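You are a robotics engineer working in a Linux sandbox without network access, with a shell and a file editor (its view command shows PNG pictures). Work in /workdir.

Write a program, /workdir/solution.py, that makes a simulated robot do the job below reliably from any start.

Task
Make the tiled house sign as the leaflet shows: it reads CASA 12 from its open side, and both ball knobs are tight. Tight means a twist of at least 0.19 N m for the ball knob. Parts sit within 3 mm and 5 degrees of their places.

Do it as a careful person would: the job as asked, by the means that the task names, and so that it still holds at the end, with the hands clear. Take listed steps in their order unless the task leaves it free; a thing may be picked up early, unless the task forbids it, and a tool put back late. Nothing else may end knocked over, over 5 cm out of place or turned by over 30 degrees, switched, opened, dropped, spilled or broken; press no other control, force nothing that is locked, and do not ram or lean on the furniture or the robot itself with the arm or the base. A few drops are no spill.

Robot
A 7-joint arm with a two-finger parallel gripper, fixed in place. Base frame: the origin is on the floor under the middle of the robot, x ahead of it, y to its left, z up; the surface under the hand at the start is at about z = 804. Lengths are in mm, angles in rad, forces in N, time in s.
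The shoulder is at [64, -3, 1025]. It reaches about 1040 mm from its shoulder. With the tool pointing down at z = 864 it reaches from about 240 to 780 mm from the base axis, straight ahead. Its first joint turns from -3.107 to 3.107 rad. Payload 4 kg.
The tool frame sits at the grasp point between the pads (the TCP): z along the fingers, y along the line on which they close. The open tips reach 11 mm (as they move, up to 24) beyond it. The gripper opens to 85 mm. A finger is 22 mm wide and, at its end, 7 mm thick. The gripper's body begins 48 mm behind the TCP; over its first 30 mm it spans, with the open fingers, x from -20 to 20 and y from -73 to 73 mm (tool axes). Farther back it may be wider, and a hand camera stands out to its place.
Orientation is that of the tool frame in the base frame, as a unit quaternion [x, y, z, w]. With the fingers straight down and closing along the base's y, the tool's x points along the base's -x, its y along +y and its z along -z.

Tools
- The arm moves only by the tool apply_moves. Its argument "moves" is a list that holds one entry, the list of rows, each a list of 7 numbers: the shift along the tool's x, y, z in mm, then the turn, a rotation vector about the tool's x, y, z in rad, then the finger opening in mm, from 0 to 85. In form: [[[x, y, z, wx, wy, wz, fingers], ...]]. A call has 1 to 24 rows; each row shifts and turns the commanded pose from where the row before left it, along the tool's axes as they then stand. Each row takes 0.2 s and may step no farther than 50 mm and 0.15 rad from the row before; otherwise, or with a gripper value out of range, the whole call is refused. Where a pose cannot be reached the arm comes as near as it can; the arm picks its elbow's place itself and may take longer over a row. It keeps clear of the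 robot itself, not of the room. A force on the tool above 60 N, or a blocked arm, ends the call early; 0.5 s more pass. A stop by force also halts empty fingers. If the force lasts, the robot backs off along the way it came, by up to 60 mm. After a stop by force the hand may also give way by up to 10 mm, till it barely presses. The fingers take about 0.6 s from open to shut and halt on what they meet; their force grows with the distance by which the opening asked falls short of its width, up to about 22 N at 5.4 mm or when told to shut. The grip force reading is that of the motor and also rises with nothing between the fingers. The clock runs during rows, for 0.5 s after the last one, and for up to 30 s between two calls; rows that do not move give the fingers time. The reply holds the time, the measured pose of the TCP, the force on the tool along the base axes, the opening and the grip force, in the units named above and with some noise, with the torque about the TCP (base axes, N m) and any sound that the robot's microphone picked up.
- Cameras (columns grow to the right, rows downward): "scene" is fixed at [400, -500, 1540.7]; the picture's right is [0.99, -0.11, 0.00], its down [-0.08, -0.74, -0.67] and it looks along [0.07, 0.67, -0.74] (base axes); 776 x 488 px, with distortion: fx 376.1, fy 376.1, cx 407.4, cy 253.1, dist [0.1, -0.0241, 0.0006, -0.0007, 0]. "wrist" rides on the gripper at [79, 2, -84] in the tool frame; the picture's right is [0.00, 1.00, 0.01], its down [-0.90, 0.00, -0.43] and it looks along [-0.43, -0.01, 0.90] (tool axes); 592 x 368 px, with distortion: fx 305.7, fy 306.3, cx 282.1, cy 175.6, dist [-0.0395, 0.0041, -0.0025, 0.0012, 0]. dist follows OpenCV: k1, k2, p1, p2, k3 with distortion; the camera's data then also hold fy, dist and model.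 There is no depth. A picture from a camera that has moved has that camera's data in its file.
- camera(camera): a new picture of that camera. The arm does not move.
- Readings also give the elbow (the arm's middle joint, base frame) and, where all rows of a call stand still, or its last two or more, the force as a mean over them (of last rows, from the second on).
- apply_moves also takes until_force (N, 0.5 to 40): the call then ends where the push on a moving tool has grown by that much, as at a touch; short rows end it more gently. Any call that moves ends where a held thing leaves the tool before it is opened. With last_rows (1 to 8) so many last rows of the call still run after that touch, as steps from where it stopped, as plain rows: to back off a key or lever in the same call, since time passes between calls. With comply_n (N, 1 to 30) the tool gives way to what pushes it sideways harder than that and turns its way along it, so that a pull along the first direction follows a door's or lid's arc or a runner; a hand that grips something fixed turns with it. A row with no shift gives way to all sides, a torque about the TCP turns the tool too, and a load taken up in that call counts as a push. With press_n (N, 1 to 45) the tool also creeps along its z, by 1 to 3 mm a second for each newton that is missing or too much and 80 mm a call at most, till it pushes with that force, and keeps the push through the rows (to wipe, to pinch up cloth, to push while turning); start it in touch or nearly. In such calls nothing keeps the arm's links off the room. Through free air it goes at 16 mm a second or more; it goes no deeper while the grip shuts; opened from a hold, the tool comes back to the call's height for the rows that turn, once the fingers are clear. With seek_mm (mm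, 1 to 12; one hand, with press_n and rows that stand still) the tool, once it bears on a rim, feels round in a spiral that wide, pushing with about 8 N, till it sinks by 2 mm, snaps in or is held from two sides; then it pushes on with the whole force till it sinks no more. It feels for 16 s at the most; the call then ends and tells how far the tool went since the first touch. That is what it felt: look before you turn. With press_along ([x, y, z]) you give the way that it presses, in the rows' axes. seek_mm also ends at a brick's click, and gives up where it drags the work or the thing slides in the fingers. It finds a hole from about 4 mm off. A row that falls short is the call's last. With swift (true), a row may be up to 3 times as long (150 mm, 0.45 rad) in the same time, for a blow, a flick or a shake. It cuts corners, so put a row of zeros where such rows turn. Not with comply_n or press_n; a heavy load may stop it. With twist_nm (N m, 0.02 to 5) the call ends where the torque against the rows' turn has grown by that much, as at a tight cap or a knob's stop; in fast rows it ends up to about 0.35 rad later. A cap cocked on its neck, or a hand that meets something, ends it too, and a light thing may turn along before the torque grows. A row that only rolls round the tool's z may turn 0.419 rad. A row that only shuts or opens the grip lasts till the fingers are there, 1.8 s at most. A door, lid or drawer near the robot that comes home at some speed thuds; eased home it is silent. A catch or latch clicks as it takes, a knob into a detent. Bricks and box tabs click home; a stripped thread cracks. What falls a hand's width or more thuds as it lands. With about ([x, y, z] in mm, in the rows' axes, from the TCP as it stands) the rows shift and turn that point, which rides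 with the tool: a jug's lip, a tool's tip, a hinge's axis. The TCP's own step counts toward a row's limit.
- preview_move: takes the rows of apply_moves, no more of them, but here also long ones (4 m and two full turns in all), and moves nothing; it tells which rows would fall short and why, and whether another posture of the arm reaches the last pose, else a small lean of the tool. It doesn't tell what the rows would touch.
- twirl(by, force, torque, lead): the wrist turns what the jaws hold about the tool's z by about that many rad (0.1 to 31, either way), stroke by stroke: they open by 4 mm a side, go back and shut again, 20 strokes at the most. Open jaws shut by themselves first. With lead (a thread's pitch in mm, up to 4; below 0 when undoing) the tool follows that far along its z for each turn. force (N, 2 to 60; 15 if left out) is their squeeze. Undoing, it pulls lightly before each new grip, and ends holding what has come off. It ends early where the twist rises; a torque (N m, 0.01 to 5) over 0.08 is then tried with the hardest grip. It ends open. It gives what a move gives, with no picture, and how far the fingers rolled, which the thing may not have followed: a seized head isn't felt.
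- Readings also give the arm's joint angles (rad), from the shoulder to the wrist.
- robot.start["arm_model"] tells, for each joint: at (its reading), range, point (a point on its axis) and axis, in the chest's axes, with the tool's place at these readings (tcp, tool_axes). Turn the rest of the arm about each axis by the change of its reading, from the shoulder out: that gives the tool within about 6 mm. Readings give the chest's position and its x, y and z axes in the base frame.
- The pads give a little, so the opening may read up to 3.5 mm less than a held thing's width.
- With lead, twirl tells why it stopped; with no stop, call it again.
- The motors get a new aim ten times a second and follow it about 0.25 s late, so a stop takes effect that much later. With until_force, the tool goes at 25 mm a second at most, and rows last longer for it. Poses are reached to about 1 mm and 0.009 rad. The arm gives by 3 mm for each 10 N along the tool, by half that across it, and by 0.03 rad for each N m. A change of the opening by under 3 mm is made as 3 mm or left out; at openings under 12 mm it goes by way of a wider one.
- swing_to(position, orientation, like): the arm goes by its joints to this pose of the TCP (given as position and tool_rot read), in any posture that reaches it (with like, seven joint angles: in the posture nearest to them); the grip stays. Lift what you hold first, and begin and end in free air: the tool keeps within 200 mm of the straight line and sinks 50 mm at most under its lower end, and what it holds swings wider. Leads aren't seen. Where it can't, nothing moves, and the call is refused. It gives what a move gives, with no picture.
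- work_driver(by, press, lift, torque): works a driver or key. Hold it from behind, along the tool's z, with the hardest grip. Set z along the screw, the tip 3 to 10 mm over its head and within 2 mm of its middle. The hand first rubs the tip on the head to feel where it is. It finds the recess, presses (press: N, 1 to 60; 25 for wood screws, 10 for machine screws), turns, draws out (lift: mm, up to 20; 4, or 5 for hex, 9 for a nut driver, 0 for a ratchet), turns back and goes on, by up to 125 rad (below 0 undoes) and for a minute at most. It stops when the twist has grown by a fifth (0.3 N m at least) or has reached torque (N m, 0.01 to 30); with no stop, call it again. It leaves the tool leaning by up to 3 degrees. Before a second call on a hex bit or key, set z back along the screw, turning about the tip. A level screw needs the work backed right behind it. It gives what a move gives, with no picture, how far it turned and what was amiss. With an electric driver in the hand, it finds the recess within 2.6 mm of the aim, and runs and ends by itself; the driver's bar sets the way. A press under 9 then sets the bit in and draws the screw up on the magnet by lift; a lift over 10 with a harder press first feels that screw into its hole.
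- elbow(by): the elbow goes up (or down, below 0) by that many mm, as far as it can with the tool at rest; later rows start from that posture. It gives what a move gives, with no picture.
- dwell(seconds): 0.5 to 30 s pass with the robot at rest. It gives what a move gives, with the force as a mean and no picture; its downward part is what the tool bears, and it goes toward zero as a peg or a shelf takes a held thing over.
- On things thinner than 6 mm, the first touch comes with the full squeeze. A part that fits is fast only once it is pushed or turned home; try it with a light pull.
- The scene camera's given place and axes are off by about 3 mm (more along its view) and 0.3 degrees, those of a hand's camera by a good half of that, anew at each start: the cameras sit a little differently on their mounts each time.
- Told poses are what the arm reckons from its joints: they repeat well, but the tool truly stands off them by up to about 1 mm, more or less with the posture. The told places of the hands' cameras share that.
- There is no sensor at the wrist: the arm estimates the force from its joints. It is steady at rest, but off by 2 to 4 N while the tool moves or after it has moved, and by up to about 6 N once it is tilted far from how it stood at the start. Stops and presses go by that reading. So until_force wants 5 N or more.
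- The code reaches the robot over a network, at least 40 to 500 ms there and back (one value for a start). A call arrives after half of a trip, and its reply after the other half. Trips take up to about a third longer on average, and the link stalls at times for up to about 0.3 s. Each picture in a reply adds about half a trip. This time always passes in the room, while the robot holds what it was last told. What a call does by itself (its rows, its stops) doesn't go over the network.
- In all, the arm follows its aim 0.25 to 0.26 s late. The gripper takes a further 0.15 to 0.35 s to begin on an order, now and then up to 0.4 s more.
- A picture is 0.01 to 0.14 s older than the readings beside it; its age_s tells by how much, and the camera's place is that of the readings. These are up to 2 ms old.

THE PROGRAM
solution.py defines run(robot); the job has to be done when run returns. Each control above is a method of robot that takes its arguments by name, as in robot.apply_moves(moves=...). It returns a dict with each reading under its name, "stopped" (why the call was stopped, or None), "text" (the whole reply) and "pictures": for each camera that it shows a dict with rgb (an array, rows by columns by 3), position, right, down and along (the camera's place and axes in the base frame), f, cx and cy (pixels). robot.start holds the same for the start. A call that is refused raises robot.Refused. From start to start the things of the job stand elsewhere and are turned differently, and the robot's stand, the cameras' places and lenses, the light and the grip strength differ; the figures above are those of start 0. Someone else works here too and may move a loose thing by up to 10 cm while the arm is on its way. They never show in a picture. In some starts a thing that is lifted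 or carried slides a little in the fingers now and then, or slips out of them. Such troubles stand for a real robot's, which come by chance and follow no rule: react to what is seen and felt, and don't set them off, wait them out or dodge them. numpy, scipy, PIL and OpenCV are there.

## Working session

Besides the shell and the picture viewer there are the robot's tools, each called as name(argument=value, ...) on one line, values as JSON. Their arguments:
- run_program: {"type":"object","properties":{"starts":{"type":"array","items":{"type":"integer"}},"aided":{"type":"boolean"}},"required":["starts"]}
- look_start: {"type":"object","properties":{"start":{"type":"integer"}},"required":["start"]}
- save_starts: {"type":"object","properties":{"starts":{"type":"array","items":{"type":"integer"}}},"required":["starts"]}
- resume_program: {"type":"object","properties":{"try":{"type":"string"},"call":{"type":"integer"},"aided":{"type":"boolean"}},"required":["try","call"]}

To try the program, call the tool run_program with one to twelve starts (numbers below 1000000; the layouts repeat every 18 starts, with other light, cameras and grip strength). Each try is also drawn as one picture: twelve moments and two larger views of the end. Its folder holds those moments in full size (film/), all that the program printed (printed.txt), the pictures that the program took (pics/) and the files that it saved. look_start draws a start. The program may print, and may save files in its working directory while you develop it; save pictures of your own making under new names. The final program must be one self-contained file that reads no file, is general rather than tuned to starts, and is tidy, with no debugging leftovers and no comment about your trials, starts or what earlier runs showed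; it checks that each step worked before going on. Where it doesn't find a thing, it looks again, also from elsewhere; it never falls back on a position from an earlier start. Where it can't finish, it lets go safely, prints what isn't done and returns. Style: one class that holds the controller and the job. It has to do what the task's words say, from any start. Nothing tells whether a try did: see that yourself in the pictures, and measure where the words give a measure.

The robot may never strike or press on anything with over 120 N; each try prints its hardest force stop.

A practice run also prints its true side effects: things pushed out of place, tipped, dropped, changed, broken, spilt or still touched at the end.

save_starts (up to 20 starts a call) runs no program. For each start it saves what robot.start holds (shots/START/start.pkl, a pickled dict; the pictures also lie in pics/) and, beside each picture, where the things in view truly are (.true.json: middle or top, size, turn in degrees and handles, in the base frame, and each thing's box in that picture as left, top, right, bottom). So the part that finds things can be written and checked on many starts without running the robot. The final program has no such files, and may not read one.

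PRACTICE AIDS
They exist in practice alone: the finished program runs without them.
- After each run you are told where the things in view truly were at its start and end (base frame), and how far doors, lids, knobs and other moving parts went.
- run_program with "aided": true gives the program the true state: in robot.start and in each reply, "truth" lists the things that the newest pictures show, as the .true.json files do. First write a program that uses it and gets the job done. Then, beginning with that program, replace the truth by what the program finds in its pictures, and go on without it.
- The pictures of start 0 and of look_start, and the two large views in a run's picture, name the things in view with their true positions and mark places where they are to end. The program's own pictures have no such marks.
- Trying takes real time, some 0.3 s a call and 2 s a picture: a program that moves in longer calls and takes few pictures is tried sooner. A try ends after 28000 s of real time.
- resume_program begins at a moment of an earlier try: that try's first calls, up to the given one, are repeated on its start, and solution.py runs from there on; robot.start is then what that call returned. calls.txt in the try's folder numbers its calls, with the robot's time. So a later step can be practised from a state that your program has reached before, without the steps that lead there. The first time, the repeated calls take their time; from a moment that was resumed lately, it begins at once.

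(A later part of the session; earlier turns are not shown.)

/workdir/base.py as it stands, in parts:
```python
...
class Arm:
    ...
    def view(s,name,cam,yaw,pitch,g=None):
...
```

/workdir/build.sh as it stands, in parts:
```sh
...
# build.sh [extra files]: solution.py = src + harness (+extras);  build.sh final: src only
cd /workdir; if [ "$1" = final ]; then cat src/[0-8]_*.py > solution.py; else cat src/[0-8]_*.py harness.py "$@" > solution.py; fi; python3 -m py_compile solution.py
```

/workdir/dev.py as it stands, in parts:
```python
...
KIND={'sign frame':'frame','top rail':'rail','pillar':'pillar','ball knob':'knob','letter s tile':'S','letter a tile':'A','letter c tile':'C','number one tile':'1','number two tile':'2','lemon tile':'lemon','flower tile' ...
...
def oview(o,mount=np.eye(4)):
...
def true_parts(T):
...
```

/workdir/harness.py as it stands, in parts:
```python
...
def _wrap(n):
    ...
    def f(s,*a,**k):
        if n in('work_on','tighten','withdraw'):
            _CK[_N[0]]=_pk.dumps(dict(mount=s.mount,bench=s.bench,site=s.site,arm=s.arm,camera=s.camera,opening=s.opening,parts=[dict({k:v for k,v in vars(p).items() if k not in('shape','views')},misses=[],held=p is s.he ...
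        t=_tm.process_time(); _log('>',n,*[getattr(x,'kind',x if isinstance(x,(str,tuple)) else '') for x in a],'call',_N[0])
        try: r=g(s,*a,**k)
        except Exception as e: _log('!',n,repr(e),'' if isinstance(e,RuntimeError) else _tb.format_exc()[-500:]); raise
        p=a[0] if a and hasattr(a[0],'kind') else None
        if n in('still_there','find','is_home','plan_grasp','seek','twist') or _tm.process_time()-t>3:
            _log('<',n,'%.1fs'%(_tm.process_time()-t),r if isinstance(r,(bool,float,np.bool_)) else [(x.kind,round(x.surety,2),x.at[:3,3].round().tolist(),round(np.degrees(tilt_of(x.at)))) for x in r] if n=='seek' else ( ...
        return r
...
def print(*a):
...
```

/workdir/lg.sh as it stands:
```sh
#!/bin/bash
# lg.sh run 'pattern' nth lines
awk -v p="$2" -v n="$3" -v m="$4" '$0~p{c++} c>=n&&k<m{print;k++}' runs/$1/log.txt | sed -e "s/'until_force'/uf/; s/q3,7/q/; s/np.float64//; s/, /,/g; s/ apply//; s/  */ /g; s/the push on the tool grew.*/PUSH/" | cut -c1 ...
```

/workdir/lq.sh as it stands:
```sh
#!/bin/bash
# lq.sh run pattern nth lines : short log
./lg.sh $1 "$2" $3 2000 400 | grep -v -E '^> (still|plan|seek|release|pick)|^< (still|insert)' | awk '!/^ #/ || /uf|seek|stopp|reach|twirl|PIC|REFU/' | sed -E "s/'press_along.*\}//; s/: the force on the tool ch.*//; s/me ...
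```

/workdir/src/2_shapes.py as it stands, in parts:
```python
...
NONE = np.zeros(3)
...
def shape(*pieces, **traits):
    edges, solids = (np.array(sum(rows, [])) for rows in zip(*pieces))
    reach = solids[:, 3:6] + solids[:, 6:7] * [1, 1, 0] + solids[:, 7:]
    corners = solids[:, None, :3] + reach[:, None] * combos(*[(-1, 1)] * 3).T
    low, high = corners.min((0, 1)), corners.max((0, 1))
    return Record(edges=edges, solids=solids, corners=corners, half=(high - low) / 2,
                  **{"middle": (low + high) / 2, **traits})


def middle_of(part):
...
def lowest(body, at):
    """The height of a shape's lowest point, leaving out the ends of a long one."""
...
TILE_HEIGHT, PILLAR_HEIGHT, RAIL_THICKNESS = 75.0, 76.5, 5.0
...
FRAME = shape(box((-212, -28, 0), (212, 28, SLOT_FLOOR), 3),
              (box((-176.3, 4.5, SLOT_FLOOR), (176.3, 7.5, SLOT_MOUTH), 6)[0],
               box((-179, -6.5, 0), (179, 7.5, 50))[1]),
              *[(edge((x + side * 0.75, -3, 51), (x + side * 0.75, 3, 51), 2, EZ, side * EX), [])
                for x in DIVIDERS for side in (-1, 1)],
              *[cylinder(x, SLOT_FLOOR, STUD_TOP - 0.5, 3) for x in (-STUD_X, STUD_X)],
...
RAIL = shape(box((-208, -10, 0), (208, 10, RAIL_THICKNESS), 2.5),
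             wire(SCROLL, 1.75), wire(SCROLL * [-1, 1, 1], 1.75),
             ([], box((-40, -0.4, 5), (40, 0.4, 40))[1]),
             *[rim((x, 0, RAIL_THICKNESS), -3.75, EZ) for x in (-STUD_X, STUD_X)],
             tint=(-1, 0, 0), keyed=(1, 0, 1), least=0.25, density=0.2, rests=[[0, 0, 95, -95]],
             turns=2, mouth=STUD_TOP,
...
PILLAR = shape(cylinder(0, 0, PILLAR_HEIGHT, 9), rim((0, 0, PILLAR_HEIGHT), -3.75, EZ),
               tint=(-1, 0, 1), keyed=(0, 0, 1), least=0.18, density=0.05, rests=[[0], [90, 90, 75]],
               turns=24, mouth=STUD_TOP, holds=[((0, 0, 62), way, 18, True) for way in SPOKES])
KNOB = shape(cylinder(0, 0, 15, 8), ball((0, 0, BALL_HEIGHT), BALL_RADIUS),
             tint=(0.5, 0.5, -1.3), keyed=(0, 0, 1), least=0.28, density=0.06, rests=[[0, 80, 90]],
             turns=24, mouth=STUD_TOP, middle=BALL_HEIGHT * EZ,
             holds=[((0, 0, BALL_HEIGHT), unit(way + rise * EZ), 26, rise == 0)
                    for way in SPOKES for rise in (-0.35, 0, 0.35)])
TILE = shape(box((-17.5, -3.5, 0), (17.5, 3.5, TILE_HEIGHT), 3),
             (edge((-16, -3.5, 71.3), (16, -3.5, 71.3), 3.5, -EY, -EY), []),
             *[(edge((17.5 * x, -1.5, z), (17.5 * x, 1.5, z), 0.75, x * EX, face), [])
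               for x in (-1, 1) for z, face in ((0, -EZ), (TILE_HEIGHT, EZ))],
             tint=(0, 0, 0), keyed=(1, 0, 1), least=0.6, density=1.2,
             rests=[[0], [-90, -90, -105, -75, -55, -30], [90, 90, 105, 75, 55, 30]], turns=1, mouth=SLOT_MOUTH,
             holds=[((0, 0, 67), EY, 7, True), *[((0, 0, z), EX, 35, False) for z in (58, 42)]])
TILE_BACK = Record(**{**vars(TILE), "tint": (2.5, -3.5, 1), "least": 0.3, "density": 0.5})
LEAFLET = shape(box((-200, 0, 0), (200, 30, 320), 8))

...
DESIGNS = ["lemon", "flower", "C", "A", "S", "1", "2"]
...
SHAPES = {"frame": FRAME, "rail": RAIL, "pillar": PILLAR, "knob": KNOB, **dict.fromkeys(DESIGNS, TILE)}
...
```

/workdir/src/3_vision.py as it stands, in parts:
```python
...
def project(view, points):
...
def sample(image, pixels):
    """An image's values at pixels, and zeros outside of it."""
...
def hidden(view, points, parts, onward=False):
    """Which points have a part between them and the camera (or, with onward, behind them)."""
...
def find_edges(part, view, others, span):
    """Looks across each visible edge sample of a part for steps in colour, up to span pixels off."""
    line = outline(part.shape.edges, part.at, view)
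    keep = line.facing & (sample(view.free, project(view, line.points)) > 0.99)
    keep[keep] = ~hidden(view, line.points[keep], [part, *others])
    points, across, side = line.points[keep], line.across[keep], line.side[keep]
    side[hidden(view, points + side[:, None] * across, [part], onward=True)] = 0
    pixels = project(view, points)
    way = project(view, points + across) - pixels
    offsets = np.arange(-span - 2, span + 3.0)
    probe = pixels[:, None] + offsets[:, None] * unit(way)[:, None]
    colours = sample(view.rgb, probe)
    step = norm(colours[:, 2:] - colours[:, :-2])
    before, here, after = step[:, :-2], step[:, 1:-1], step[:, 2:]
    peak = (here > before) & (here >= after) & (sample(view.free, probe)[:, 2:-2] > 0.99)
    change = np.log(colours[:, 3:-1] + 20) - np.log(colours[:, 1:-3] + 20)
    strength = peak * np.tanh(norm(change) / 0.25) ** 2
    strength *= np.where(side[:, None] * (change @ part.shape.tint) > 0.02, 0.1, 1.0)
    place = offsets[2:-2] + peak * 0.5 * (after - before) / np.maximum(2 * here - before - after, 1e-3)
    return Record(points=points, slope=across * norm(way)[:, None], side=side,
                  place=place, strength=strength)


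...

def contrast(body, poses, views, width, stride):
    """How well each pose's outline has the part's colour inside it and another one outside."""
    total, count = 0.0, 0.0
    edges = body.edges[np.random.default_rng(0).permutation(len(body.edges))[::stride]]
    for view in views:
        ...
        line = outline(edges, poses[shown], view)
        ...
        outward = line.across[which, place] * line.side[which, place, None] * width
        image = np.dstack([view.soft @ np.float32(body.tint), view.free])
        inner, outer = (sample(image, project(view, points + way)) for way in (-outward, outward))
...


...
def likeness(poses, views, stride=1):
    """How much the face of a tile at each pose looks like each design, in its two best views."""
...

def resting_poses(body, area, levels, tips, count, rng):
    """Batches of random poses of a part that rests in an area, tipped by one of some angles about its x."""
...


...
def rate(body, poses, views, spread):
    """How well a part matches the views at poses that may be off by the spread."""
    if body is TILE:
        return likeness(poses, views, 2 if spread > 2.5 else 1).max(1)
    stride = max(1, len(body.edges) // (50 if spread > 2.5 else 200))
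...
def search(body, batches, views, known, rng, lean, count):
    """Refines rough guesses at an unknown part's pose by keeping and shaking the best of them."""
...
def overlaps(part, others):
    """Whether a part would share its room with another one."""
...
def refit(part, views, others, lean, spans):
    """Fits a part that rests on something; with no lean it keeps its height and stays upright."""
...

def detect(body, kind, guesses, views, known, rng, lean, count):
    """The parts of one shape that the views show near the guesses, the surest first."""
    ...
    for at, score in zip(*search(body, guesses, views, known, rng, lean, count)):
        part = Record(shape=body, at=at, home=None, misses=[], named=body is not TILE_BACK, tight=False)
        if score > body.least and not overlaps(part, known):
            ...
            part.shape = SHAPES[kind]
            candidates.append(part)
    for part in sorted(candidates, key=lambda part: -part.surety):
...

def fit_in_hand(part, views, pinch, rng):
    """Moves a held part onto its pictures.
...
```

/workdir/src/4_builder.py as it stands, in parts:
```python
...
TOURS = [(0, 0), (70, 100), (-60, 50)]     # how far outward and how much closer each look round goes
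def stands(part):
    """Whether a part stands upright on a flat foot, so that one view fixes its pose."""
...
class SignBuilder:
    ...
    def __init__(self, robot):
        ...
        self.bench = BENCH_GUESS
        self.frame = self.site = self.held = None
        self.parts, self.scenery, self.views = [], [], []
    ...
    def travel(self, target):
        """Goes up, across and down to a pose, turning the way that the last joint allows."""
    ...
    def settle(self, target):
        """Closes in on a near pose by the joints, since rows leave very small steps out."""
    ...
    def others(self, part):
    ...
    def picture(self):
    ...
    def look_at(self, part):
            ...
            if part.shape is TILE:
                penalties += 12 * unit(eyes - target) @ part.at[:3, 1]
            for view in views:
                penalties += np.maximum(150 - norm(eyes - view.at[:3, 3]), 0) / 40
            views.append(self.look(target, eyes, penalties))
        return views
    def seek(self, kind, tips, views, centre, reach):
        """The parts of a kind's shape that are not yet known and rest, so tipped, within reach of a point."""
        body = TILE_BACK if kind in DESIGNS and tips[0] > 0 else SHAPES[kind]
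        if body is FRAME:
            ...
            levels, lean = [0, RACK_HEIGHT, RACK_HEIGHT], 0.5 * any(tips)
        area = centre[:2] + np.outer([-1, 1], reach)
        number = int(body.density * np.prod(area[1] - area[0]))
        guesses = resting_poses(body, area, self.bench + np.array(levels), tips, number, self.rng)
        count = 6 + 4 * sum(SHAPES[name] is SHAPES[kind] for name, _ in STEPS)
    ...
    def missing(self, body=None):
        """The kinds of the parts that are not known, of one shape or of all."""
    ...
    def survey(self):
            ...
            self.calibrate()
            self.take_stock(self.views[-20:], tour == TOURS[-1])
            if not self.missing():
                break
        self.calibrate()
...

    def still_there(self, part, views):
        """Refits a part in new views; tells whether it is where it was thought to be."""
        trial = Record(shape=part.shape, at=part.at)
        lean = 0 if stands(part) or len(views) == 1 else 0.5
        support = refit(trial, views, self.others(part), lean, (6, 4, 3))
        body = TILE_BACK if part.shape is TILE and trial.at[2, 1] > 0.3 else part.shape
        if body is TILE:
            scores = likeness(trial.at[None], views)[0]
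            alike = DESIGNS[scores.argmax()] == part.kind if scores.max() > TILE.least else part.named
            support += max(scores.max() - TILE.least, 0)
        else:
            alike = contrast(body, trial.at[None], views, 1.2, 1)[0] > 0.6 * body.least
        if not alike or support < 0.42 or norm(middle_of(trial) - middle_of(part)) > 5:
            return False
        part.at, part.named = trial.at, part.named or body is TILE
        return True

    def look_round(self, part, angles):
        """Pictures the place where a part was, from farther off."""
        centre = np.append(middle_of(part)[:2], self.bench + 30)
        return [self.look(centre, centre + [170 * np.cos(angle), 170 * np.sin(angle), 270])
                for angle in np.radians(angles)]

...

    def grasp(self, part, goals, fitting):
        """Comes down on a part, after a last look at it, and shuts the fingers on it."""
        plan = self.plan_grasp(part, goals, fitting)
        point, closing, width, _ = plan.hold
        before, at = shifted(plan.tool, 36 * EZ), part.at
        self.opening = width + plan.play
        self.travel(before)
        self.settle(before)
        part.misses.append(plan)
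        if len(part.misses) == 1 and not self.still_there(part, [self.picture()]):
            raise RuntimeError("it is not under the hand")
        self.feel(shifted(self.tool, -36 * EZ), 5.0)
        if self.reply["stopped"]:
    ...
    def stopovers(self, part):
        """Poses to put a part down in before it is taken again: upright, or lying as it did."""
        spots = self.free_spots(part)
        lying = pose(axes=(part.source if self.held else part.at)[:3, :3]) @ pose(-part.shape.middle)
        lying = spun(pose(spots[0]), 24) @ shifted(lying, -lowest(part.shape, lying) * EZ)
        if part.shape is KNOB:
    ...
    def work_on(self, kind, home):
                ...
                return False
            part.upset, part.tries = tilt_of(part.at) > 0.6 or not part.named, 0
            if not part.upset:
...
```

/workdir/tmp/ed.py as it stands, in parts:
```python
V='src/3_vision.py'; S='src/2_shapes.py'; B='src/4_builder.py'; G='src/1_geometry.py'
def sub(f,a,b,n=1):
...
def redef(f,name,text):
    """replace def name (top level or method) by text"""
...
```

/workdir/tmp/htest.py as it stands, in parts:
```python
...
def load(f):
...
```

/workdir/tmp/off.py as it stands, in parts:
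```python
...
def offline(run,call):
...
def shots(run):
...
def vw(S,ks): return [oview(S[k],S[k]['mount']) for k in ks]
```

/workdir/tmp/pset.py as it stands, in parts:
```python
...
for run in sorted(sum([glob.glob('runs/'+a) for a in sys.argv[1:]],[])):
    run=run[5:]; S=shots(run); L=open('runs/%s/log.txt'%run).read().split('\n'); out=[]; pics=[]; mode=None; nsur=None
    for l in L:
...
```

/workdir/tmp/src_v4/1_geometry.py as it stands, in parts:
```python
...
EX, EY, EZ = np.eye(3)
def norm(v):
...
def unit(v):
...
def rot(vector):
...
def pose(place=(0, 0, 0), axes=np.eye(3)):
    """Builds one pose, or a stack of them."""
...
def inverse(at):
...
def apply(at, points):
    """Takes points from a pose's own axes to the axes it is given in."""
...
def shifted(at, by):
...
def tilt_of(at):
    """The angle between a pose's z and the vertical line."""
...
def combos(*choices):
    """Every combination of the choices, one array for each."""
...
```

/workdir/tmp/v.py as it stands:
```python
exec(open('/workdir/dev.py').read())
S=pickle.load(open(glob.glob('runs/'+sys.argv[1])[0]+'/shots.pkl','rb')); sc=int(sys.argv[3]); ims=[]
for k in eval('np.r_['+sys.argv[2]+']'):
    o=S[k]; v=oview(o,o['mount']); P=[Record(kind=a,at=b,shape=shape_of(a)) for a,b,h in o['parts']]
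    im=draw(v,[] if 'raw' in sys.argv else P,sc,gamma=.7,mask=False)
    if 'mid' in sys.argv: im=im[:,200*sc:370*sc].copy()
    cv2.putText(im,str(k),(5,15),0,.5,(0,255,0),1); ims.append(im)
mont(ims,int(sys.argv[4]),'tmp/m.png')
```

```bash
cd /workdir && cat tmp/dtest.py; ./lq.sh 024_start9 'work_on lemon .156' 1 24 200
```

```text
exec(open('/workdir/dev.py').read())
def scene(r,ks=range(15)):
    S=pickle.load(open('runs/%s/shots.pkl'%r,'rb')); ck=pickle.load(open('runs/%s/ck.pkl'%r,'rb')); d=pickle.loads(ck[min(ck)])
    b=SignBuilder.__new__(SignBuilder); P=[Record(shape=SHAPES[p['kind']],**p) for p in d.pop('parts')]; vars(b).update(d); b.held=None; b.frame=P[0]
    b.parts=[p for p in P if p.shape is not TILE]; b.scenery=[Record(shape=LEAFLET,at=b.site@pose((0,70,0),rot(-EX*np.pi/6)))]; b.rng=np.random.default_rng(0)
    b.views=[oview(S[k],b.mount) for k in ks]; return b,true_parts(sum([S[k]['truth'] for k in ks],[])),S
if __name__=='__main__':
  for r in sys.argv[1:]:
    b,T,_=scene(r); T=[p for p in T if p.shape is TILE]; t=time.time(); F=b.seek('lemon',[0],b.views,apply(b.site,(0,-110,0)),(280,640)); out=[]
    for p in T:
        m=[f for f in F if norm(f.at[:3,3]-p.at[:3,3])<3.5 and f.kind==p.kind]
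        if not m:
            P=p.at@pose(b.rng.normal(size=(400,3))*[.7,.7,.3],rot(np.outer(b.rng.normal(size=400)*.02,EZ))); L=likeness(P,b.views); q=Record(shape=TILE,at=p.at)
            out.append('MISS %s true %.2f/%.2f sup %.2f;'%(p.kind,L[:,DESIGNS.index(p.kind)].max(),likeness(P,b.views,2).max(),refit(q,b.views,b.parts,0,(3,3))))
    bad=[(f.kind,round(float(f.surety),2),round(min(norm(f.at[:3,3]-p.at[:3,3]) for p in T))) for f in F if not any(norm(f.at[:3,3]-p.at[:3,3])<3.5 and f.kind==p.kind for p in T)]
    print(r,'%.0fs'%(time.time()-t),'min %.2f'%min(f.surety for f in F),*out,bad or '')
> work_on lemon (156.0,0,6.0) call 291
> find lemon call 291
p57  fit tile 0.15 [-0.87 0.47 -0.01] [ 0. -0. -19.2]
p58 p59  fit tile 0.25 [-1.58 1.07 -0.2 ] [ -0. -0.1 -12.1]
 fit tile 0.12 [-1.71 0.11 -0.03] [ 0. -0. -27.4]
 fit tile 0.10 [-2.35 0.81 -0.03] [ -0. -0. -50.2]
 fit tile 0.18 [ 1.24 1.79 -0.05] [ 0. -0. 15.5]
 fit tile 0.31 [-3.14 -2.3 0.23] [-0. 0. 6.]
 fit tile 0.13 [ 0.9 -3.51 -0.02] [ -0.1 0. -29.5]
 fit tile 0.20 [-2.58 -1.92 0.35] [-0. -0. -7.9]
 fit tile 0.20 [ 0.08 -0.96 0.04] [-0.1 0. 2. ]
 fit tile 0.25 [ 0.9 -1.06 -0.01] [ 0.1 -0. 28.7]
< seek 0.8s []
 fit tile 0.14 [-2.52 -1.2 -0.08] [-19. 19.7 61. ]
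 fit tile 0.23 [-2.01 -0.88 1.56] [-159.5 181.3 4.8]
 fit tile 0.25 [ 0.79 4.21 -1.94] [-43.4 218.5 53.9]
 fit tile 0.19 [-1.8 -2.88 3.57] [-8.3 8.6 -0.4]
 fit tile 0.43 [ 4.76 -2.39 -0.12] [201. 68.1 -51. ]
 fit tile 0.29 [2.87 1.23 3.63] [ 17.6 65.8 -57.1]
 fit tile 0.17 [-0.83 -2.42 6.24] [ 39.2 102.4 -7.8]
 fit tile 0.23 [ 1.38 -2.08 4.16] [-110.8 81.1 -24.5]
< seek 1.8s []
< seek 3.4s []
p60 p61 p62 p63 < seek 1.7s []
```

```bash
cd /workdir && python3 tmp/v.py 024_start9 57:64 1 3 raw
```

```text
(no output)
```

View /workdir/tmp/m.png

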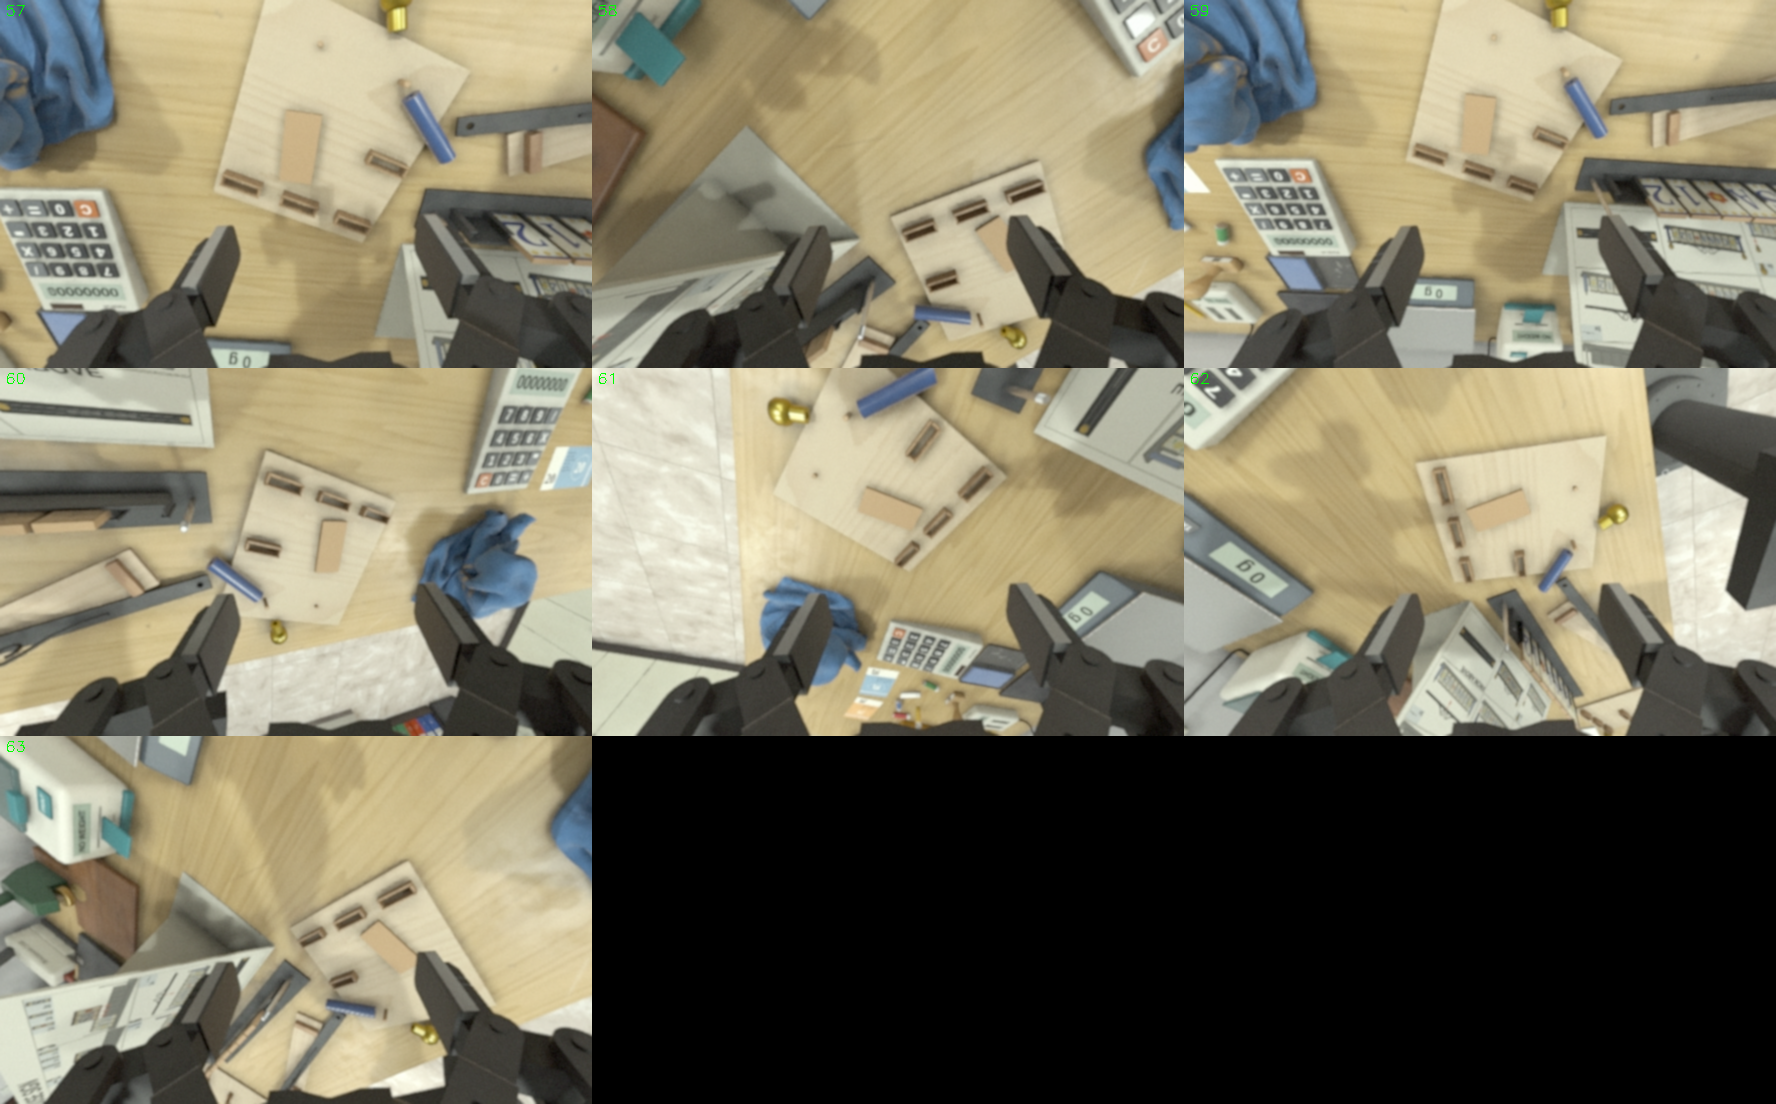

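```bash
cd /workdir && cat > tmp/t2.py <<'E'
exec(open('/workdir/tmp/off.py').read())
def ch(c): return np.stack([c[...,0]-c[...,1],c[...,2]-c[...,1],c[...,1]],-1)
for f in sorted(glob.glob('tmp/pick/*.pkl')):
    C,SV=pickle.load(open(f,'rb')); M=C[0]['pre']['mount']; sv=[oview(o,M) for o in SV[5:15]]
    P=[Record(kind=a,at=b,shape=SHAPES[a]) for a,b,h in C[0]['parts']]
    T={t['name']:t for o in SV for t in o['truth']}
    def col(pts):
        o=[]
        for v in sv:
            px=project(v,pts); ok=(sample(v.free,px)>.99)&(norm(pts-v.at[:3,3])<420); o+=list(ch(sample(v.soft,px))[ok])
        o=np.array(o); return '%s±%s'%(np.median(o,0),(1.48*np.median(np.abs(o-np.median(o,0)),0))[:2])
    tops=np.vstack([apply(p.at,[(x,0,75) for x in(-10,0,10)]) for p in P if p.shape is TILE])
    rk=np.vstack([np.array([*T[n]['centre'][:2],P[0].at[2,3]+8])+combos((-30,0,30),(-30,0,30),[0]).T for n in T if 'rack' in n])
    tb=apply(P[0].at,combos(range(-200,201,50),(-200,-60,60,200),[0]).T)
    print(f[9:-4],'top',col(tops),'rack',col(rk),'table',col(tb))
S=shots('024_start9'); sv=vw(S,range(57,64)); print(col(np.array([581,-241,822.5])+combos((-20,0,20),(-8,0,8),[0]).T))
E
python3 tmp/t2.py
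```

```text
022_start1 top [ 0.33 -0.21  5.03]±[0.02 0.03] rack [ 0.22 -0.13  5.16]±[0.02 0.04] table [ 0.26 -0.23  5.11]±[0.02 0.07]
022_start13 top [ 0.27 -0.38  5.04]±[0.01 0.04] rack [ 0.18 -0.27  5.06]±[0.03 0.04] table [ 0.17 -0.32  5.07]±[0.03 0.06]
022_start2 top [ 0.29 -0.25  5.06]±[0.01 0.03] rack [ 0.19 -0.25  5.04]±[0.02 0.06] table [ 0.24 -0.21  4.87]±[0.05 0.07]
022_start3 top [ 0.27 -0.37  5.15]±[0.02 0.04] rack [ 0.14 -0.28  5.17]±[0.02 0.05] table [ 0.14 -0.3   5.05]±[0.04 0.11]
022_start5 top [ 0.2  -0.3   4.99]±[0.01 0.03] rack [ 0.14 -0.22  5.02]±[0.02 0.04] table [ 0.12 -0.3   5.02]±[0.02 0.06]
022_start6 top [ 0.25 -0.19  5.25]±[0.01 0.01] rack [ 0.06 -0.23  5.38]±[0.03 0.03] table [ 0.13 -0.32  5.12]±[0.02 0.04]
024_start0 top [ 0.33 -0.13  4.92]±[0.03 0.03] rack [ 0.15 -0.14  5.1 ]±[0.03 0.03] table [ 0.2  -0.24  4.84]±[0.01 0.03]
024_start13 top [ 0.27 -0.38  5.07]±[0.01 0.03] rack [ 0.18 -0.28  5.09]±[0.03 0.05] table [ 0.17 -0.34  5.11]±[0.02 0.05]
024_start16 top [ 0.19 -0.35  4.93]±[0.01 0.03] rack [ 0.12 -0.24  4.89]±[0.03 0.03] table [ 0.11 -0.35  4.82]±[0.02 0.04]
024_start17 top [ 0.29 -0.39  4.96]±[0.01 0.03] rack [ 0.17 -0.37  5.08]±[0.03 0.07] table [ 0.23 -0.31  4.83]±[0.05 0.12]
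024_start6 top [ 0.25 -0.19  5.28]±[0.02 0.02] rack [ 0.06 -0.23  5.39]±[0.02 0.03] table [ 0.13 -0.32  5.09]±[0.02 0.04]
024_start9 top [ 0.16 -0.32  5.05]±[0.01 0.04] rack [ 0.08 -0.24  5.13]±[0.02 0.03] table [ 0.11 -0.36  5.15]±[0.03 0.1 ]
[ 0.17 -0.35  5.12]±[0.01 0.01]
```

```bash
cd /workdir && python3 - <<'E'
exec(open('tmp/ed.py').read())
sub(S,'"tint": (2.5, -3.5, 1), "least": 0.3,','"tint": (5, -5.5, 0.5), "least": 0.4,')
sub(V,'''    strength = peak * np.tanh(norm(change) / 0.25) ** 2
    strength *= np.where(side[:, None] * (change @ part.shape.tint) > 0.02, 0.1, 1.0)''','''    tinge = side[:, None] * (change @ part.shape.tint)
    strength = peak * np.tanh(np.maximum(norm(change), -tinge) / 0.25) ** 2 * np.where(tinge > 0.02, 0.1, 1)''')
E
cat > tmp/ftest.py <<'E'
exec(open('/workdir/tmp/off.py').read())
import re
src=open('src/3_vision.py').read(); a=src.index('def detect'); exec(src[a:src.index('def fit_in_hand')].replace('> 0.55','> 0.3').replace('candidates.append(part)','candidates.append(part); part.score=score; part.support=support'))
def sh(F): return ['%s %.2f+%.2f %s t%d'%(p.kind,p.score,p.support,middle_of(p).round().astype(int),np.degrees(tilt_of(p.at))) for p in F[:2]]
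if __name__=='__main__':
  for run in sys.argv[1:]:
    ck=pickle.load(open('runs/%s/ck.pkl'%run,'rb')); b=offline(run,min(ck)); S=shots(run); V=[oview(o,b.mount) for o in S[5:15]]; del S
    print(run,b.missing())
    for kind,tips in [('lemon',t) for t in TILE.rests]+[('pillar',t) for t in PILLAR.rests]+[('knob',KNOB.rests[0]),('rail',RAIL.rests[0])]:
        t=time.time(); F=b.seek(kind,tips,V,apply(b.site,(0,-110,0)),(280,640)); print('  ',kind,tips[0],'%ds'%(time.time()-t),*sh(F))
E
cat > tmp/t3.py <<'E'
__name__='x'; exec(open('/workdir/tmp/ftest.py').read())
b=offline('024_start9',291); S=shots('024_start9'); b.parts=[p for p in b.parts if p.at[1,3]>-150 or p.home]
for ks in ([57,58,59],range(57,64)):
  V=vw(S,ks)
  for kind,tips in [('lemon',t) for t in TILE.rests]+[('pillar',t) for t in PILLAR.rests]+[('knob',KNOB.rests[0])]:
    t=time.time(); F=b.seek(kind,tips,V,np.array([590,-220]),(160,160)); print('  ',kind,tips[0],'%ds'%(time.time()-t),*sh(F))
E
(timeout 550 python3 tmp/ftest.py 024_start0 024_start9 > tmp/c1.txt &) ; python3 tmp/t3.py; sleep 200; cat tmp/c1.txt
```

```text
   lemon 0 3s flower 0.61+0.31 [ 658 -166  845] t0
   lemon -90 7s flower 0.78+0.52 [ 639 -287  814] t89 flower 0.82+0.44 [ 641 -239  826] t85
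   lemon 90 16s lemon 0.46+0.64 [ 581 -241  820] t88 lemon 0.42+0.51 [ 611 -289  852] t27
   pillar 0 2s pillar 0.26+0.29 [ 517 -141  846] t0 pillar 0.25+0.25 [ 536 -121  854] t0
   pillar 90 5s pillar 0.62+0.72 [ 535 -121  825] t89
   knob 0 5s knob 0.52+0.52 [ 437 -183  810] t76 knob 0.50+0.35 [ 453 -189  843] t26
   lemon 0 8s flower 0.65+0.28 [ 580 -152  845] t0 flower 0.67+0.25 [ 657 -170  845] t0
   lemon -90 14s flower 0.79+0.38 [ 640 -289  811] t84 1 0.77+0.28 [702 -55 827] t69
   lemon 90 33s lemon 0.46+0.66 [ 581 -241  820] t89
   pillar 0 5s
   pillar 90 12s pillar 0.59+0.75 [ 535 -121  825] t89
   knob 0 15s knob 0.53+0.74 [ 439 -186  822] t86
024_start0 []
   lemon 0 19s S 0.80+0.71 [444 562 849] t0 flower 0.64+0.38 [623 -18 842] t0
   lemon -90 22s 1 0.89+0.36 [ 609 -161  808] t87 1 0.84+0.38 [ 629 -242  832] t54
   lemon 90 63s lemon 0.51+0.71 [ 277 -472  853] t71 lemon 0.56+0.53 [ 528 -486  831] t57
   pillar 0 9s pillar 0.23+0.37 [ 643 -515  843] t0 pillar 0.24+0.28 [276 496 851] t0
   pillar 90 10s pillar 0.50+0.72 [228 486 820] t59 pillar 0.44+0.76 [421  21 837] t83
   knob 0 9s knob 0.35+0.36 [ 459 -474  827] t73 knob 0.31+0.34 [406  -4 829] t80
   rail 0 26s
024_start9 []
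   lemon 0 8s flower 0.86+0.20 [ 640 -177  845] t0 flower 0.71+0.26 [585 306 845] t0
   lemon -90 13s 1 0.89+0.27 [ 673 -288  817] t74 lemon 0.84+0.33 [486 512 822] t81
   lemon 90 34s lemon 0.47+0.88 [ 284 -505  857] t86 lemon 0.44+0.89 [ 243 -536  837] t53
   pillar 0 4s pillar 0.19+0.30 [ 322 -508  846] t0
   pillar 90 6s pillar 0.37+0.39 [ 516 -434  815] t80
   knob 0 7s knob 0.43+0.60 [ 271 -522  852] t89 knob 0.41+0.55 [ 248 -540  842] t89
   rail 0 26s
```

```bash
cd /workdir && python3 - <<'E'
exec(open('tmp/ed.py').read())
sub(S,'''TILE_BACK = Record(**{**vars(TILE), "tint": (5, -5.5, 0.5), "least": 0.4, "density": 0.5})\n''','')
sub(S,'''**{"middle": (low + high) / 2, **traits})''','''**{"middle": (low + high) / 2, "colour": None, **traits})''')
sub(V,'''def contrast(body''','''def tile_back(tiles, views):
    """The shape of a tile that lies face down, known by the colour of the standing tiles' bare tops."""
    tops = np.reshape([apply(tile.at, combos((-10, 0, 10), [0], [TILE_HEIGHT]).T) for tile in tiles], (-1, 3))
    colours = np.vstack([sample(view.soft, pixels)[sample(view.free, pixels) > 0.99] for view in views
                         for pixels in [project(view, tops[norm(tops - view.at[:3, 3]) < 400])]])
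    return Record(**{**vars(TILE), "colour": np.median(colours, 0) if len(colours) else NONE,
                     "tint": (5, -5.5, 0.5), "least": 0.35, "density": 0.25})


def tinted(body, view):
    """An image that is high where a view has the part's colour."""
    if body.colour is None:
        return view.soft @ np.float32(body.tint)
    red, green, blue = np.moveaxis(view.soft - np.float32(body.colour), -1, 0)
    return np.exp(-((red - green) / 0.05) ** 2 - ((blue - green) / 0.12) ** 2 - (green / 0.6) ** 2)


def contrast(body''')
sub(V,"np.dstack([view.soft @ np.float32(body.tint), view.free])","np.dstack([tinted(body, view), view.free])")
sub(V,"named=body is not TILE_BACK","named=body.colour is None")
redef(V,'detect','''
def detect(body, kind, guesses, levels, views, known, rng, lean, count):
    """The parts of one shape that two or more views show resting near the guesses, the surest first."""
    candidates, found = [], []
    for at, score in zip(*search(body, guesses, views, known, rng, lean, count)):
        part = Record(shape=body, at=at, home=None, misses=[], named=body.colour is None, tight=False)
        sightings = sum(sample(view.free, project(view, middle_of(part))) for view in views)
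        if score > body.least and sightings > 1.5 and not overlaps(part, known):
            support = refit(part, views, known, lean, (3, 3) if body is TILE else (6, 4, 3))
            part.surety = score - body.least + support
            part.kind = DESIGNS[likeness(at[None], views).argmax()] if body is TILE else kind
            part.shape = SHAPES[kind]
            if min(levels) - 5 < lowest(body, part.at) < max(levels) + 12:
                candidates.append(part)
    for part in sorted(candidates, key=lambda part: -part.surety):
        if part.surety > 0.55 and not overlaps(part, known + found):
            found.append(part)
    return found
''')
sub(B,"body = TILE_BACK if kind","body = self.tile_back if kind")
sub(B,"body = TILE_BACK if part.shape","body = self.tile_back if part.shape")
sub(B,'''        area = centre[:2] + np.outer([-1, 1], reach)
''','''        area, levels = centre[:2] + np.outer([-1, 1], reach), self.bench + np.array(levels)
''')
sub(B,"area, self.bench + np.array(levels), tips","area, levels, tips")
sub(B,"detect(body, kind, guesses, views,","detect(body, kind, guesses, levels, views,")
sub(B,"self.frame = self.site = self.held = None","self.frame = self.site = self.held = self.tile_back = None")
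sub(B,'''tour == TOURS[-1])
''','''tour == TOURS[-1])
            self.tile_back = tile_back([part for part in self.parts if part.shape is TILE], self.views)
''')
sub('harness.py',"dict(mount=s.mount,","dict(tile_back=s.tile_back,mount=s.mount,")
sub('tmp/off.py',"    return b\n","""    if not hasattr(b,'tile_back'):
        C,SV=pickle.load(open('tmp/pick/%s.pkl'%run,'rb')); b.tile_back=tile_back([Record(at=a) for k,a,h in C[0]['parts'] if k in DESIGNS],[oview(o,b.mount) for o in SV[5:15]])
    return b
""")
E
(timeout 550 python3 tmp/ftest.py 024_start0 024_start9 > tmp/c1.txt &) ; python3 tmp/t3.py; sleep 130; cat tmp/c1.txt
```

```text
   lemon 0 4s flower 0.61+0.31 [ 658 -166  845] t0
   lemon -90 6s flower 0.82+0.44 [ 641 -239  826] t85 1 0.85+0.33 [544 -44 832] t59
   lemon 90 18s lemon 0.81+0.63 [ 581 -241  819] t89 lemon 0.61+0.41 [ 572 -243  841] t81
   pillar 0 4s pillar 0.28+0.29 [ 520 -144  854] t0 pillar 0.25+0.23 [ 535 -123  854] t0
   pillar 90 6s pillar 0.62+0.72 [ 535 -121  825] t89
   knob 0 4s knob 0.45+0.59 [ 445 -187  827] t85
   lemon 0 6s flower 0.67+0.26 [ 657 -170  845] t0 flower 0.65+0.28 [ 580 -152  845] t0
   lemon -90 14s 1 0.77+0.31 [702 -55 827] t65 1 0.82+0.23 [550 -41 832] t47
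   lemon 90 29s lemon 0.83+0.66 [ 581 -241  820] t89
   pillar 0 7s
   pillar 90 10s pillar 0.59+0.74 [ 535 -121  825] t89
   knob 0 15s knob 0.52+0.72 [ 439 -186  822] t87
024_start0 []
   lemon 0 16s S 0.80+0.71 [444 562 849] t0 flower 0.64+0.38 [623 -18 842] t0
   lemon -90 23s 1 0.89+0.36 [ 609 -161  808] t87 1 0.84+0.38 [ 629 -242  832] t54
   lemon 90 46s
   pillar 0 7s pillar 0.19+0.30 [ 607 -473  850] t0
   pillar 90 12s pillar 0.47+0.70 [421  -8 844] t76
   knob 0 16s knob 0.35+0.37 [ 455 -477  823] t77 knob 0.31+0.31 [409   1 822] t78
   rail 0 30s
024_start9 []
   lemon 0 8s flower 0.86+0.20 [ 640 -177  845] t0 flower 0.71+0.26 [585 306 845] t0
   lemon -90 13s lemon 0.84+0.33 [486 512 822] t81 flower 0.91+0.25 [ 639 -149  834] t68
   lemon 90 24s lemon 0.42+0.39 [615 174 853] t33 lemon 0.36+0.39 [617 214 843] t34
   pillar 0 4s
   pillar 90 6s pillar 0.34+0.51 [418 248 835] t86 pillar 0.34+0.36 [ 596 -462  818] t85
   knob 0 6s
   rail 0 26s
```

```bash
cd /workdir && cat > tmp/t4.py <<'E'
exec(open('/workdir/tmp/off.py').read())
R={}
for run in sorted(glob.glob('runs/02[24]_*')):
    run=run[5:]; S=shots(run); L=open('runs/%s/log.txt'%run).read().split('\n'); pics=[]
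    for l in L:
        w=l.split()
        if l.startswith('> find '): pics=[]; kind=w[2]
        elif ' PIC ' in l: pics.append(int(w[2]))
        elif l.startswith('< find ') and 'True' in l and pics[-1]+1<len(S):
            at=np.array(l.split('[')[1].split(']')[0].split(),float); P=S[pics[-1]+1]['parts']; c=[j for j in range(len(P)) if P[j][0]==kind and norm(P[j][1][:3,3]-at)<1]
            if not c: continue
            at=P[c[0]][1]; V=vw(S,pics); T=[t for q in pics for t in S[q]['truth'] or [] if KIND.get(t['name'])==kind]; true=min([norm(t['centre']-apply(at,SHAPES[kind].middle)) for t in T],default=99)<12
            home=abs(apply(inverse(P[0][1]) if P[0][0]=='frame' else 0,at[:3,3])[1])<3
            sc=likeness(at[None],V)[0,DESIGNS.index(kind)] if kind in DESIGNS else contrast(SHAPES[kind],at[None],V,1.2,1)[0]
            Q=[Record(kind=a,at=b,shape=SHAPES[a]) for a,b,h in P]; p=Q.pop(c[0]); sup=refit(p,V,Q,0,(3,))
            R.setdefault(('tile' if kind in DESIGNS else kind,bool(home),bool(true)),[]).append((sc,sup,sc+sup))
for k in sorted(R): a=np.sort(R[k],0); print(k,len(a),'score',a[:4,0],np.median(a[:,0]).round(2),a[-1,0].round(2),'sup',a[:3,1],np.median(a[:,1]).round(2),'sum',a[:3,2],a[-1,2].round(2))
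E
python3 tmp/t4.py
```

```text
('knob', False, True) 15 score [0.57 0.67 0.69 0.7 ] 0.71 0.79 sup [0.75 0.76 0.78] 0.84 sum [1.39 1.45 1.47] 1.65
('knob', True, True) 21 score [0.65 0.67 0.67 0.69] 0.74 0.81 sup [0.64 0.69 0.69] 0.74 sum [1.36 1.39 1.4 ] 1.6
('pillar', False, True) 18 score [0.27 0.28 0.29 0.3 ] 0.32 0.51 sup [0.42 0.43 0.45] 0.57 sum [0.7  0.72 0.73] 1.19
('pillar', True, True) 18 score [0.3  0.36 0.42 0.44] 0.55 0.65 sup [0.64 0.67 0.72] 0.75 sum [0.98 1.12 1.14] 1.45
('rail', False, False) 7 score [0.37 0.39 0.39 0.43] 0.43 0.44 sup [0.71 0.71 0.74] 0.78 sum [1.11 1.14 1.15] 1.23
('rail', False, True) 36 score [0.17 0.18 0.18 0.18] 0.31 0.66 sup [0.67 0.71 0.73] 0.77 sum [0.96 0.96 0.98] 1.43
('rail', True, True) 7 score [0.4  0.4  0.41 0.44] 0.44 0.55 sup [0.62 0.67 0.68] 0.7 sum [1.02 1.07 1.12] 1.25
('tile', False, False) 28 score [0. 0. 0. 0.] 0.0 0.0 sup [0.41 0.44 0.45] 0.49 sum [0.41 0.44 0.45] 0.68
('tile', False, True) 95 score [0.3  0.47 0.7  0.71] 0.88 1.09 sup [0.43 0.44 0.46] 0.73 sum [0.9  0.93 1.24] 1.75
('tile', True, False) 1 score [0.] 0.0 0.0 sup [0.86] 0.86 sum [0.86] 0.86
('tile', True, True) 103 score [0.59 0.64 0.66 0.66] 0.78 0.92 sup [0.46 0.48 0.51] 0.83 sum [1.12 1.19 1.2 ] 1.75
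```

```bash
cd /workdir && python3 - <<'E'
exec(open('tmp/ed.py').read())
redef(V,'detect','''
def sightings(part, views, others):
    """In how many views a part's middle shows, with none of some others in the same line of sight."""
    middle = middle_of(part)[None]
    return sum(sample(view.free, project(view, middle))[0] > 0.5
               and not any(hidden(view, middle, others, onward)[0] for onward in (False, True))
               for view in views)


def detect(body, kind, guesses, levels, views, known, rng, lean, count):
    """The parts of one shape that two or more views seem to show near the guesses, and how surely."""
    loose, found = [other for other in known if other.shape not in (FRAME, LEAFLET)], []
    for at, score in zip(*search(body, guesses, views, known, rng, lean, count)):
        part = Record(shape=body, at=at, home=None, misses=[], named=body.colour is None, tight=False)
        if score > body.least and sightings(part, views, []) > 1 and not overlaps(part, known):
            support = refit(part, views, known, lean, (3, 3) if body is TILE else (6, 4, 3))
            part.surety = score - body.least + support - 0.15 * max(2 - sightings(part, views, loose), 0)
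            part.kind = DESIGNS[likeness(at[None], views).argmax()] if body is TILE else kind
            part.shape = SHAPES[kind]
            if min(levels) - 5 < lowest(body, part.at) < max(levels) + 12:
                found.append(part)
    return sorted(found, key=lambda part: -part.surety)
'''.replace("other.shape not in (FRAME, LEAFLET)",'hasattr(other.shape, "holds")'))
E
cat > tmp/stest.py <<'E'
exec(open('/workdir/tmp/off.py').read())
import resource
for run in sys.argv[1:]:
    ck=pickle.load(open('runs/%s/ck.pkl'%run,'rb')); b=offline(run,min(ck)); S=shots(run); V=[oview(o,b.mount) for o in S[:15]]; T=true_parts(sum([o['truth'] for o in S[:15]],[])); del S
    b.parts=[b.frame]; out=[]
    for kind in ('pillar','knob','rail','lemon'):
        body=SHAPES[kind]; t=time.time(); F=b.seek(kind,body.rests[0],V,apply(b.site,(0,-110,0)),(280,640)); good=[]; bad=[]; acc=[]
        for p in F:
            if overlaps(p,acc): continue
            acc.append(p); c=apply(p.at,(0,0,19)) if kind=='knob' else middle_of(p)
            if any(q.kind==p.kind and norm(q.t['centre']-c)<8 for q in T): good.append(p.surety); b.parts.append(p)
            else: bad.append(p.surety)
        out.append('%s %ds n%d %.2f/%.2f'%(kind[0],time.time()-t,len(good),min(good,default=0),max(bad,default=0)))
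    print(run,*out,sep=' | ',flush=True)
print(resource.getrusage(0).ru_maxrss>>10)
E
export OMP_NUM_THREADS=1 OPENBLAS_NUM_THREADS=1; python3 tmp/stest.py 024_start0 024_start9 024_start6 024_start13 024_start16 > tmp/c1.txt & python3 tmp/stest.py 024_start17 022_start1 022_start2 022_start3 022_start5; wait; cat tmp/c1.txt
```

```text
024_start17 | p 6s n2 0.99/0.33 | k 13s n2 0.88/0.00 | r 45s n1 1.02/0.00 | l 12s n9 0.95/0.37
022_start1 | p 6s n2 0.92/0.00 | k 13s n2 1.16/0.00 | r 45s n1 1.04/0.00 | l 13s n9 0.88/0.44
022_start2 | p 7s n2 0.94/0.33 | k 12s n2 1.24/0.00 | r 47s n1 1.01/0.00 | l 12s n9 0.96/0.46
022_start3 | p 6s n2 0.72/0.00 | k 11s n2 1.06/0.00 | r 48s n1 0.89/0.00 | l 13s n9 0.96/0.48
022_start5 | p 6s n2 0.82/0.00 | k 12s n2 1.08/0.00 | r 45s n1 1.18/0.00 | l 13s n9 1.03/0.46
920
024_start0 | p 6s n2 0.84/0.31 | k 13s n2 1.04/0.00 | r 46s n1 1.04/0.00 | l 11s n8 0.78/0.38
024_start9 | p 6s n2 0.79/0.00 | k 12s n2 0.91/0.00 | r 45s n1 0.87/0.00 | l 13s n9 0.82/0.53
024_start6 | p 6s n2 0.93/0.45 | k 11s n2 1.19/0.00 | r 44s n1 0.96/0.00 | l 11s n9 0.77/0.48
024_start13 | p 6s n2 0.77/0.00 | k 10s n2 0.79/0.00 | r 43s n1 1.04/0.00 | l 12s n7 0.82/0.40
024_start16 | p 6s n2 0.86/0.33 | k 11s n2 1.03/0.00 | r 42s n1 0.95/0.00 | l 12s n9 0.96/0.43
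930
```

```bash
cd /workdir && python3 - <<'E'
exec(open('tmp/ed.py').read())
sub(V,'''    if body is TILE:
        return likeness(poses, views, 2''','''    if len(poses) > 5000:
        return np.concatenate([rate(body, half, views, spread) for half in np.array_split(poses, 2)])
    if body is TILE:
        return likeness(poses, views, 2''')
sub(V,'''            if min(levels) - 5 < lowest(body, part.at) < max(levels) + 12:''','''            if part.surety > 0.63 + 0.12 * lean and min(levels) - 5 < lowest(body, part.at) < max(levels) + 12:''')
sub(V,"The parts of one shape that two or more views seem to show near the guesses, and how surely.","The matches of one shape that two or more views show near the guesses, the surest first.")
redef(B,'still_there','''
    def still_there(self, part, views):
        """Refits a part in new views; tells whether it is where it was thought to be."""
        trial = Record(shape=part.shape, at=part.at)
        if part.shape is TILE and part.at[2, 1] > 0.3:
            trial.shape = self.tile_back
        lean = 0 if stands(part) or len(views) == 1 else 0.5
        support = refit(trial, views, self.others(part), lean, (6, 4, 3))
        if trial.shape is TILE:
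            ways = trial.at @ TILE_ENDS[:1 if part.named else 2]
            scores = likeness(ways, views)
            way, design = np.unravel_index(scores.argmax(), scores.shape)
            trial.at, support = ways[way], support + max(scores.max() - TILE.least, 0)
            alike = (DESIGNS[design] == part.kind if scores.max() > TILE.least
                     else part.named and tilt_of(trial.at) < 0.3)
        else:
            alike = contrast(trial.shape, trial.at[None], views, 1.2, 1)[0] > 0.45 * trial.shape.least
        if not alike or support < 0.42 or norm(middle_of(trial) - middle_of(part)) > 5:
            return False
        part.at, part.views, part.named = trial.at, views, part.named or trial.shape is TILE
        return True
''')
sub(S,"LEAFLET = ","TILE_ENDS = pose([NONE, TILE_HEIGHT * EZ], rot([NONE, np.pi * EY]))\nLEAFLET = ")
sub(B,'''                penalties += 12 * unit(eyes - target) @ part.at[:3, 1]
''','''                penalties += 12 * unit(eyes - target) @ part.at[:3, 1]
            if part.shape is PILLAR:
                penalties += 12 * np.abs(unit(eyes - target) @ part.at[:3, 2])
''')
sub(B,'''        before, at = shifted(plan.tool, 36 * EZ), part.at
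        self.opening = width + plan.play
        self.travel(before)
        self.settle(before)
        part.misses.append(plan)
        if len(part.misses) == 1 and not self.still_there(part, [self.picture()]):
            raise RuntimeError("it is not under the hand")
''','''        self.opening = width + plan.play
        self.aim(part, plan)
        before, at = self.tool, part.at
''')
sub(B,'''    def grasp(self, part, goals, fitting):
        """Comes down on a part, after a last look at it, and shuts the fingers on it."""''','''    def aim(self, part, plan):
        """Brings the open fingers over a part and, by a last look at it, squarely over a standing one."""
        over, at, views, upright = shifted(plan.tool, 36 * EZ), part.at, part.views, stands(part)
        self.travel(over)
        self.settle(over)
        part.misses.append(plan)
        if len(part.misses) == 1 and not self.still_there(part, [self.picture()]):
            raise RuntimeError("it is not under the hand")
        if upright:
            refit(part, views + part.views, self.others(part), 0, (4, 3))
            self.settle(part.at @ inverse(at) @ over)
        else:
            part.at = at

    def grasp(self, part, goals, fitting):
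        """Comes down on a part and shuts the fingers on it."""''')
sub(B,'''        lying = pose(axes=(part.source if self.held else part.at)[:3, :3]) @ pose(-part.shape.middle)
''','''        axes = (part.source if self.held else part.at)[:3, :3]
        lying = pose(axes=axes if axes[2, 2] > -0.8 else rot(-EX * np.pi / 2)) @ pose(-part.shape.middle)
''')
sub(B,"upright, or lying as it did.","lying, or upright.")
sub(B,"part.upset, part.tries = tilt_of(part.at) > 0.6 or not part.named, 0","part.upset, part.tries = part.at[2, 2] < 0.82 or not part.named, 0")
E
grep -n "REFUSED" runs/02[24]*/log.txt | head -20; ./lg.sh 024_start17 'work_on knob' 1 400 | grep -B5 -m2 REFUSED
```

```text
runs/024_start17/log.txt:674:  #454 REFUSED swing_to it found no way there; nothing moved
runs/024_start17/log.txt:704:  #455 REFUSED swing_to it found no way there; nothing moved
runs/024_start17/log.txt:734:  #456 REFUSED swing_to it found no way there; nothing moved
runs/024_start17/log.txt:764:  #457 REFUSED swing_to it found no way there; nothing moved
runs/024_start17/log.txt:794:  #458 REFUSED swing_to it found no way there; nothing moved
runs/024_start17/log.txt:824:  #459 REFUSED swing_to it found no way there; nothing moved
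runs/024_start17/log.txt:854:  #460 REFUSED swing_to it found no way there; nothing moved
runs/024_start9/log.txt:872:  #642 REFUSED swing_to it found no way there; nothing moved
 #448 843.9 4 [523.5,406.0,993.1] F [0.7,1.0,-2.5] Mz -0.11 gap 27.0 q 0.215 -2.602
 #449 849.0 11 [539.6,177.2,1046.2] F [-1.3,0.2,-1.0] Mz 0.04 gap 27.0 q -1.656 -1.218
 #450 850.3 2 [539.0,178.0,999.0] F [-2.7,-1.4,0.9] Mz 0.08 gap 27.0 q -1.576 -1.281
 #452 PIC 88
 #453 854.6 3 [539.3,176.7,1094.5] F [-4.4,0.3,-1.5] Mz -0.31 gap 27.0 q -1.754 -1.276
 #454 REFUSED swing_to it found no way there; nothing moved
--
Refused: it found no way there; nothing moved

PRINT knob: it found no way there; nothing moved
> work_on knob (-196.0,0,87.5) call 454
> stand_up knob call 454
 #455 REFUSED swing_to it found no way there; nothing moved
```

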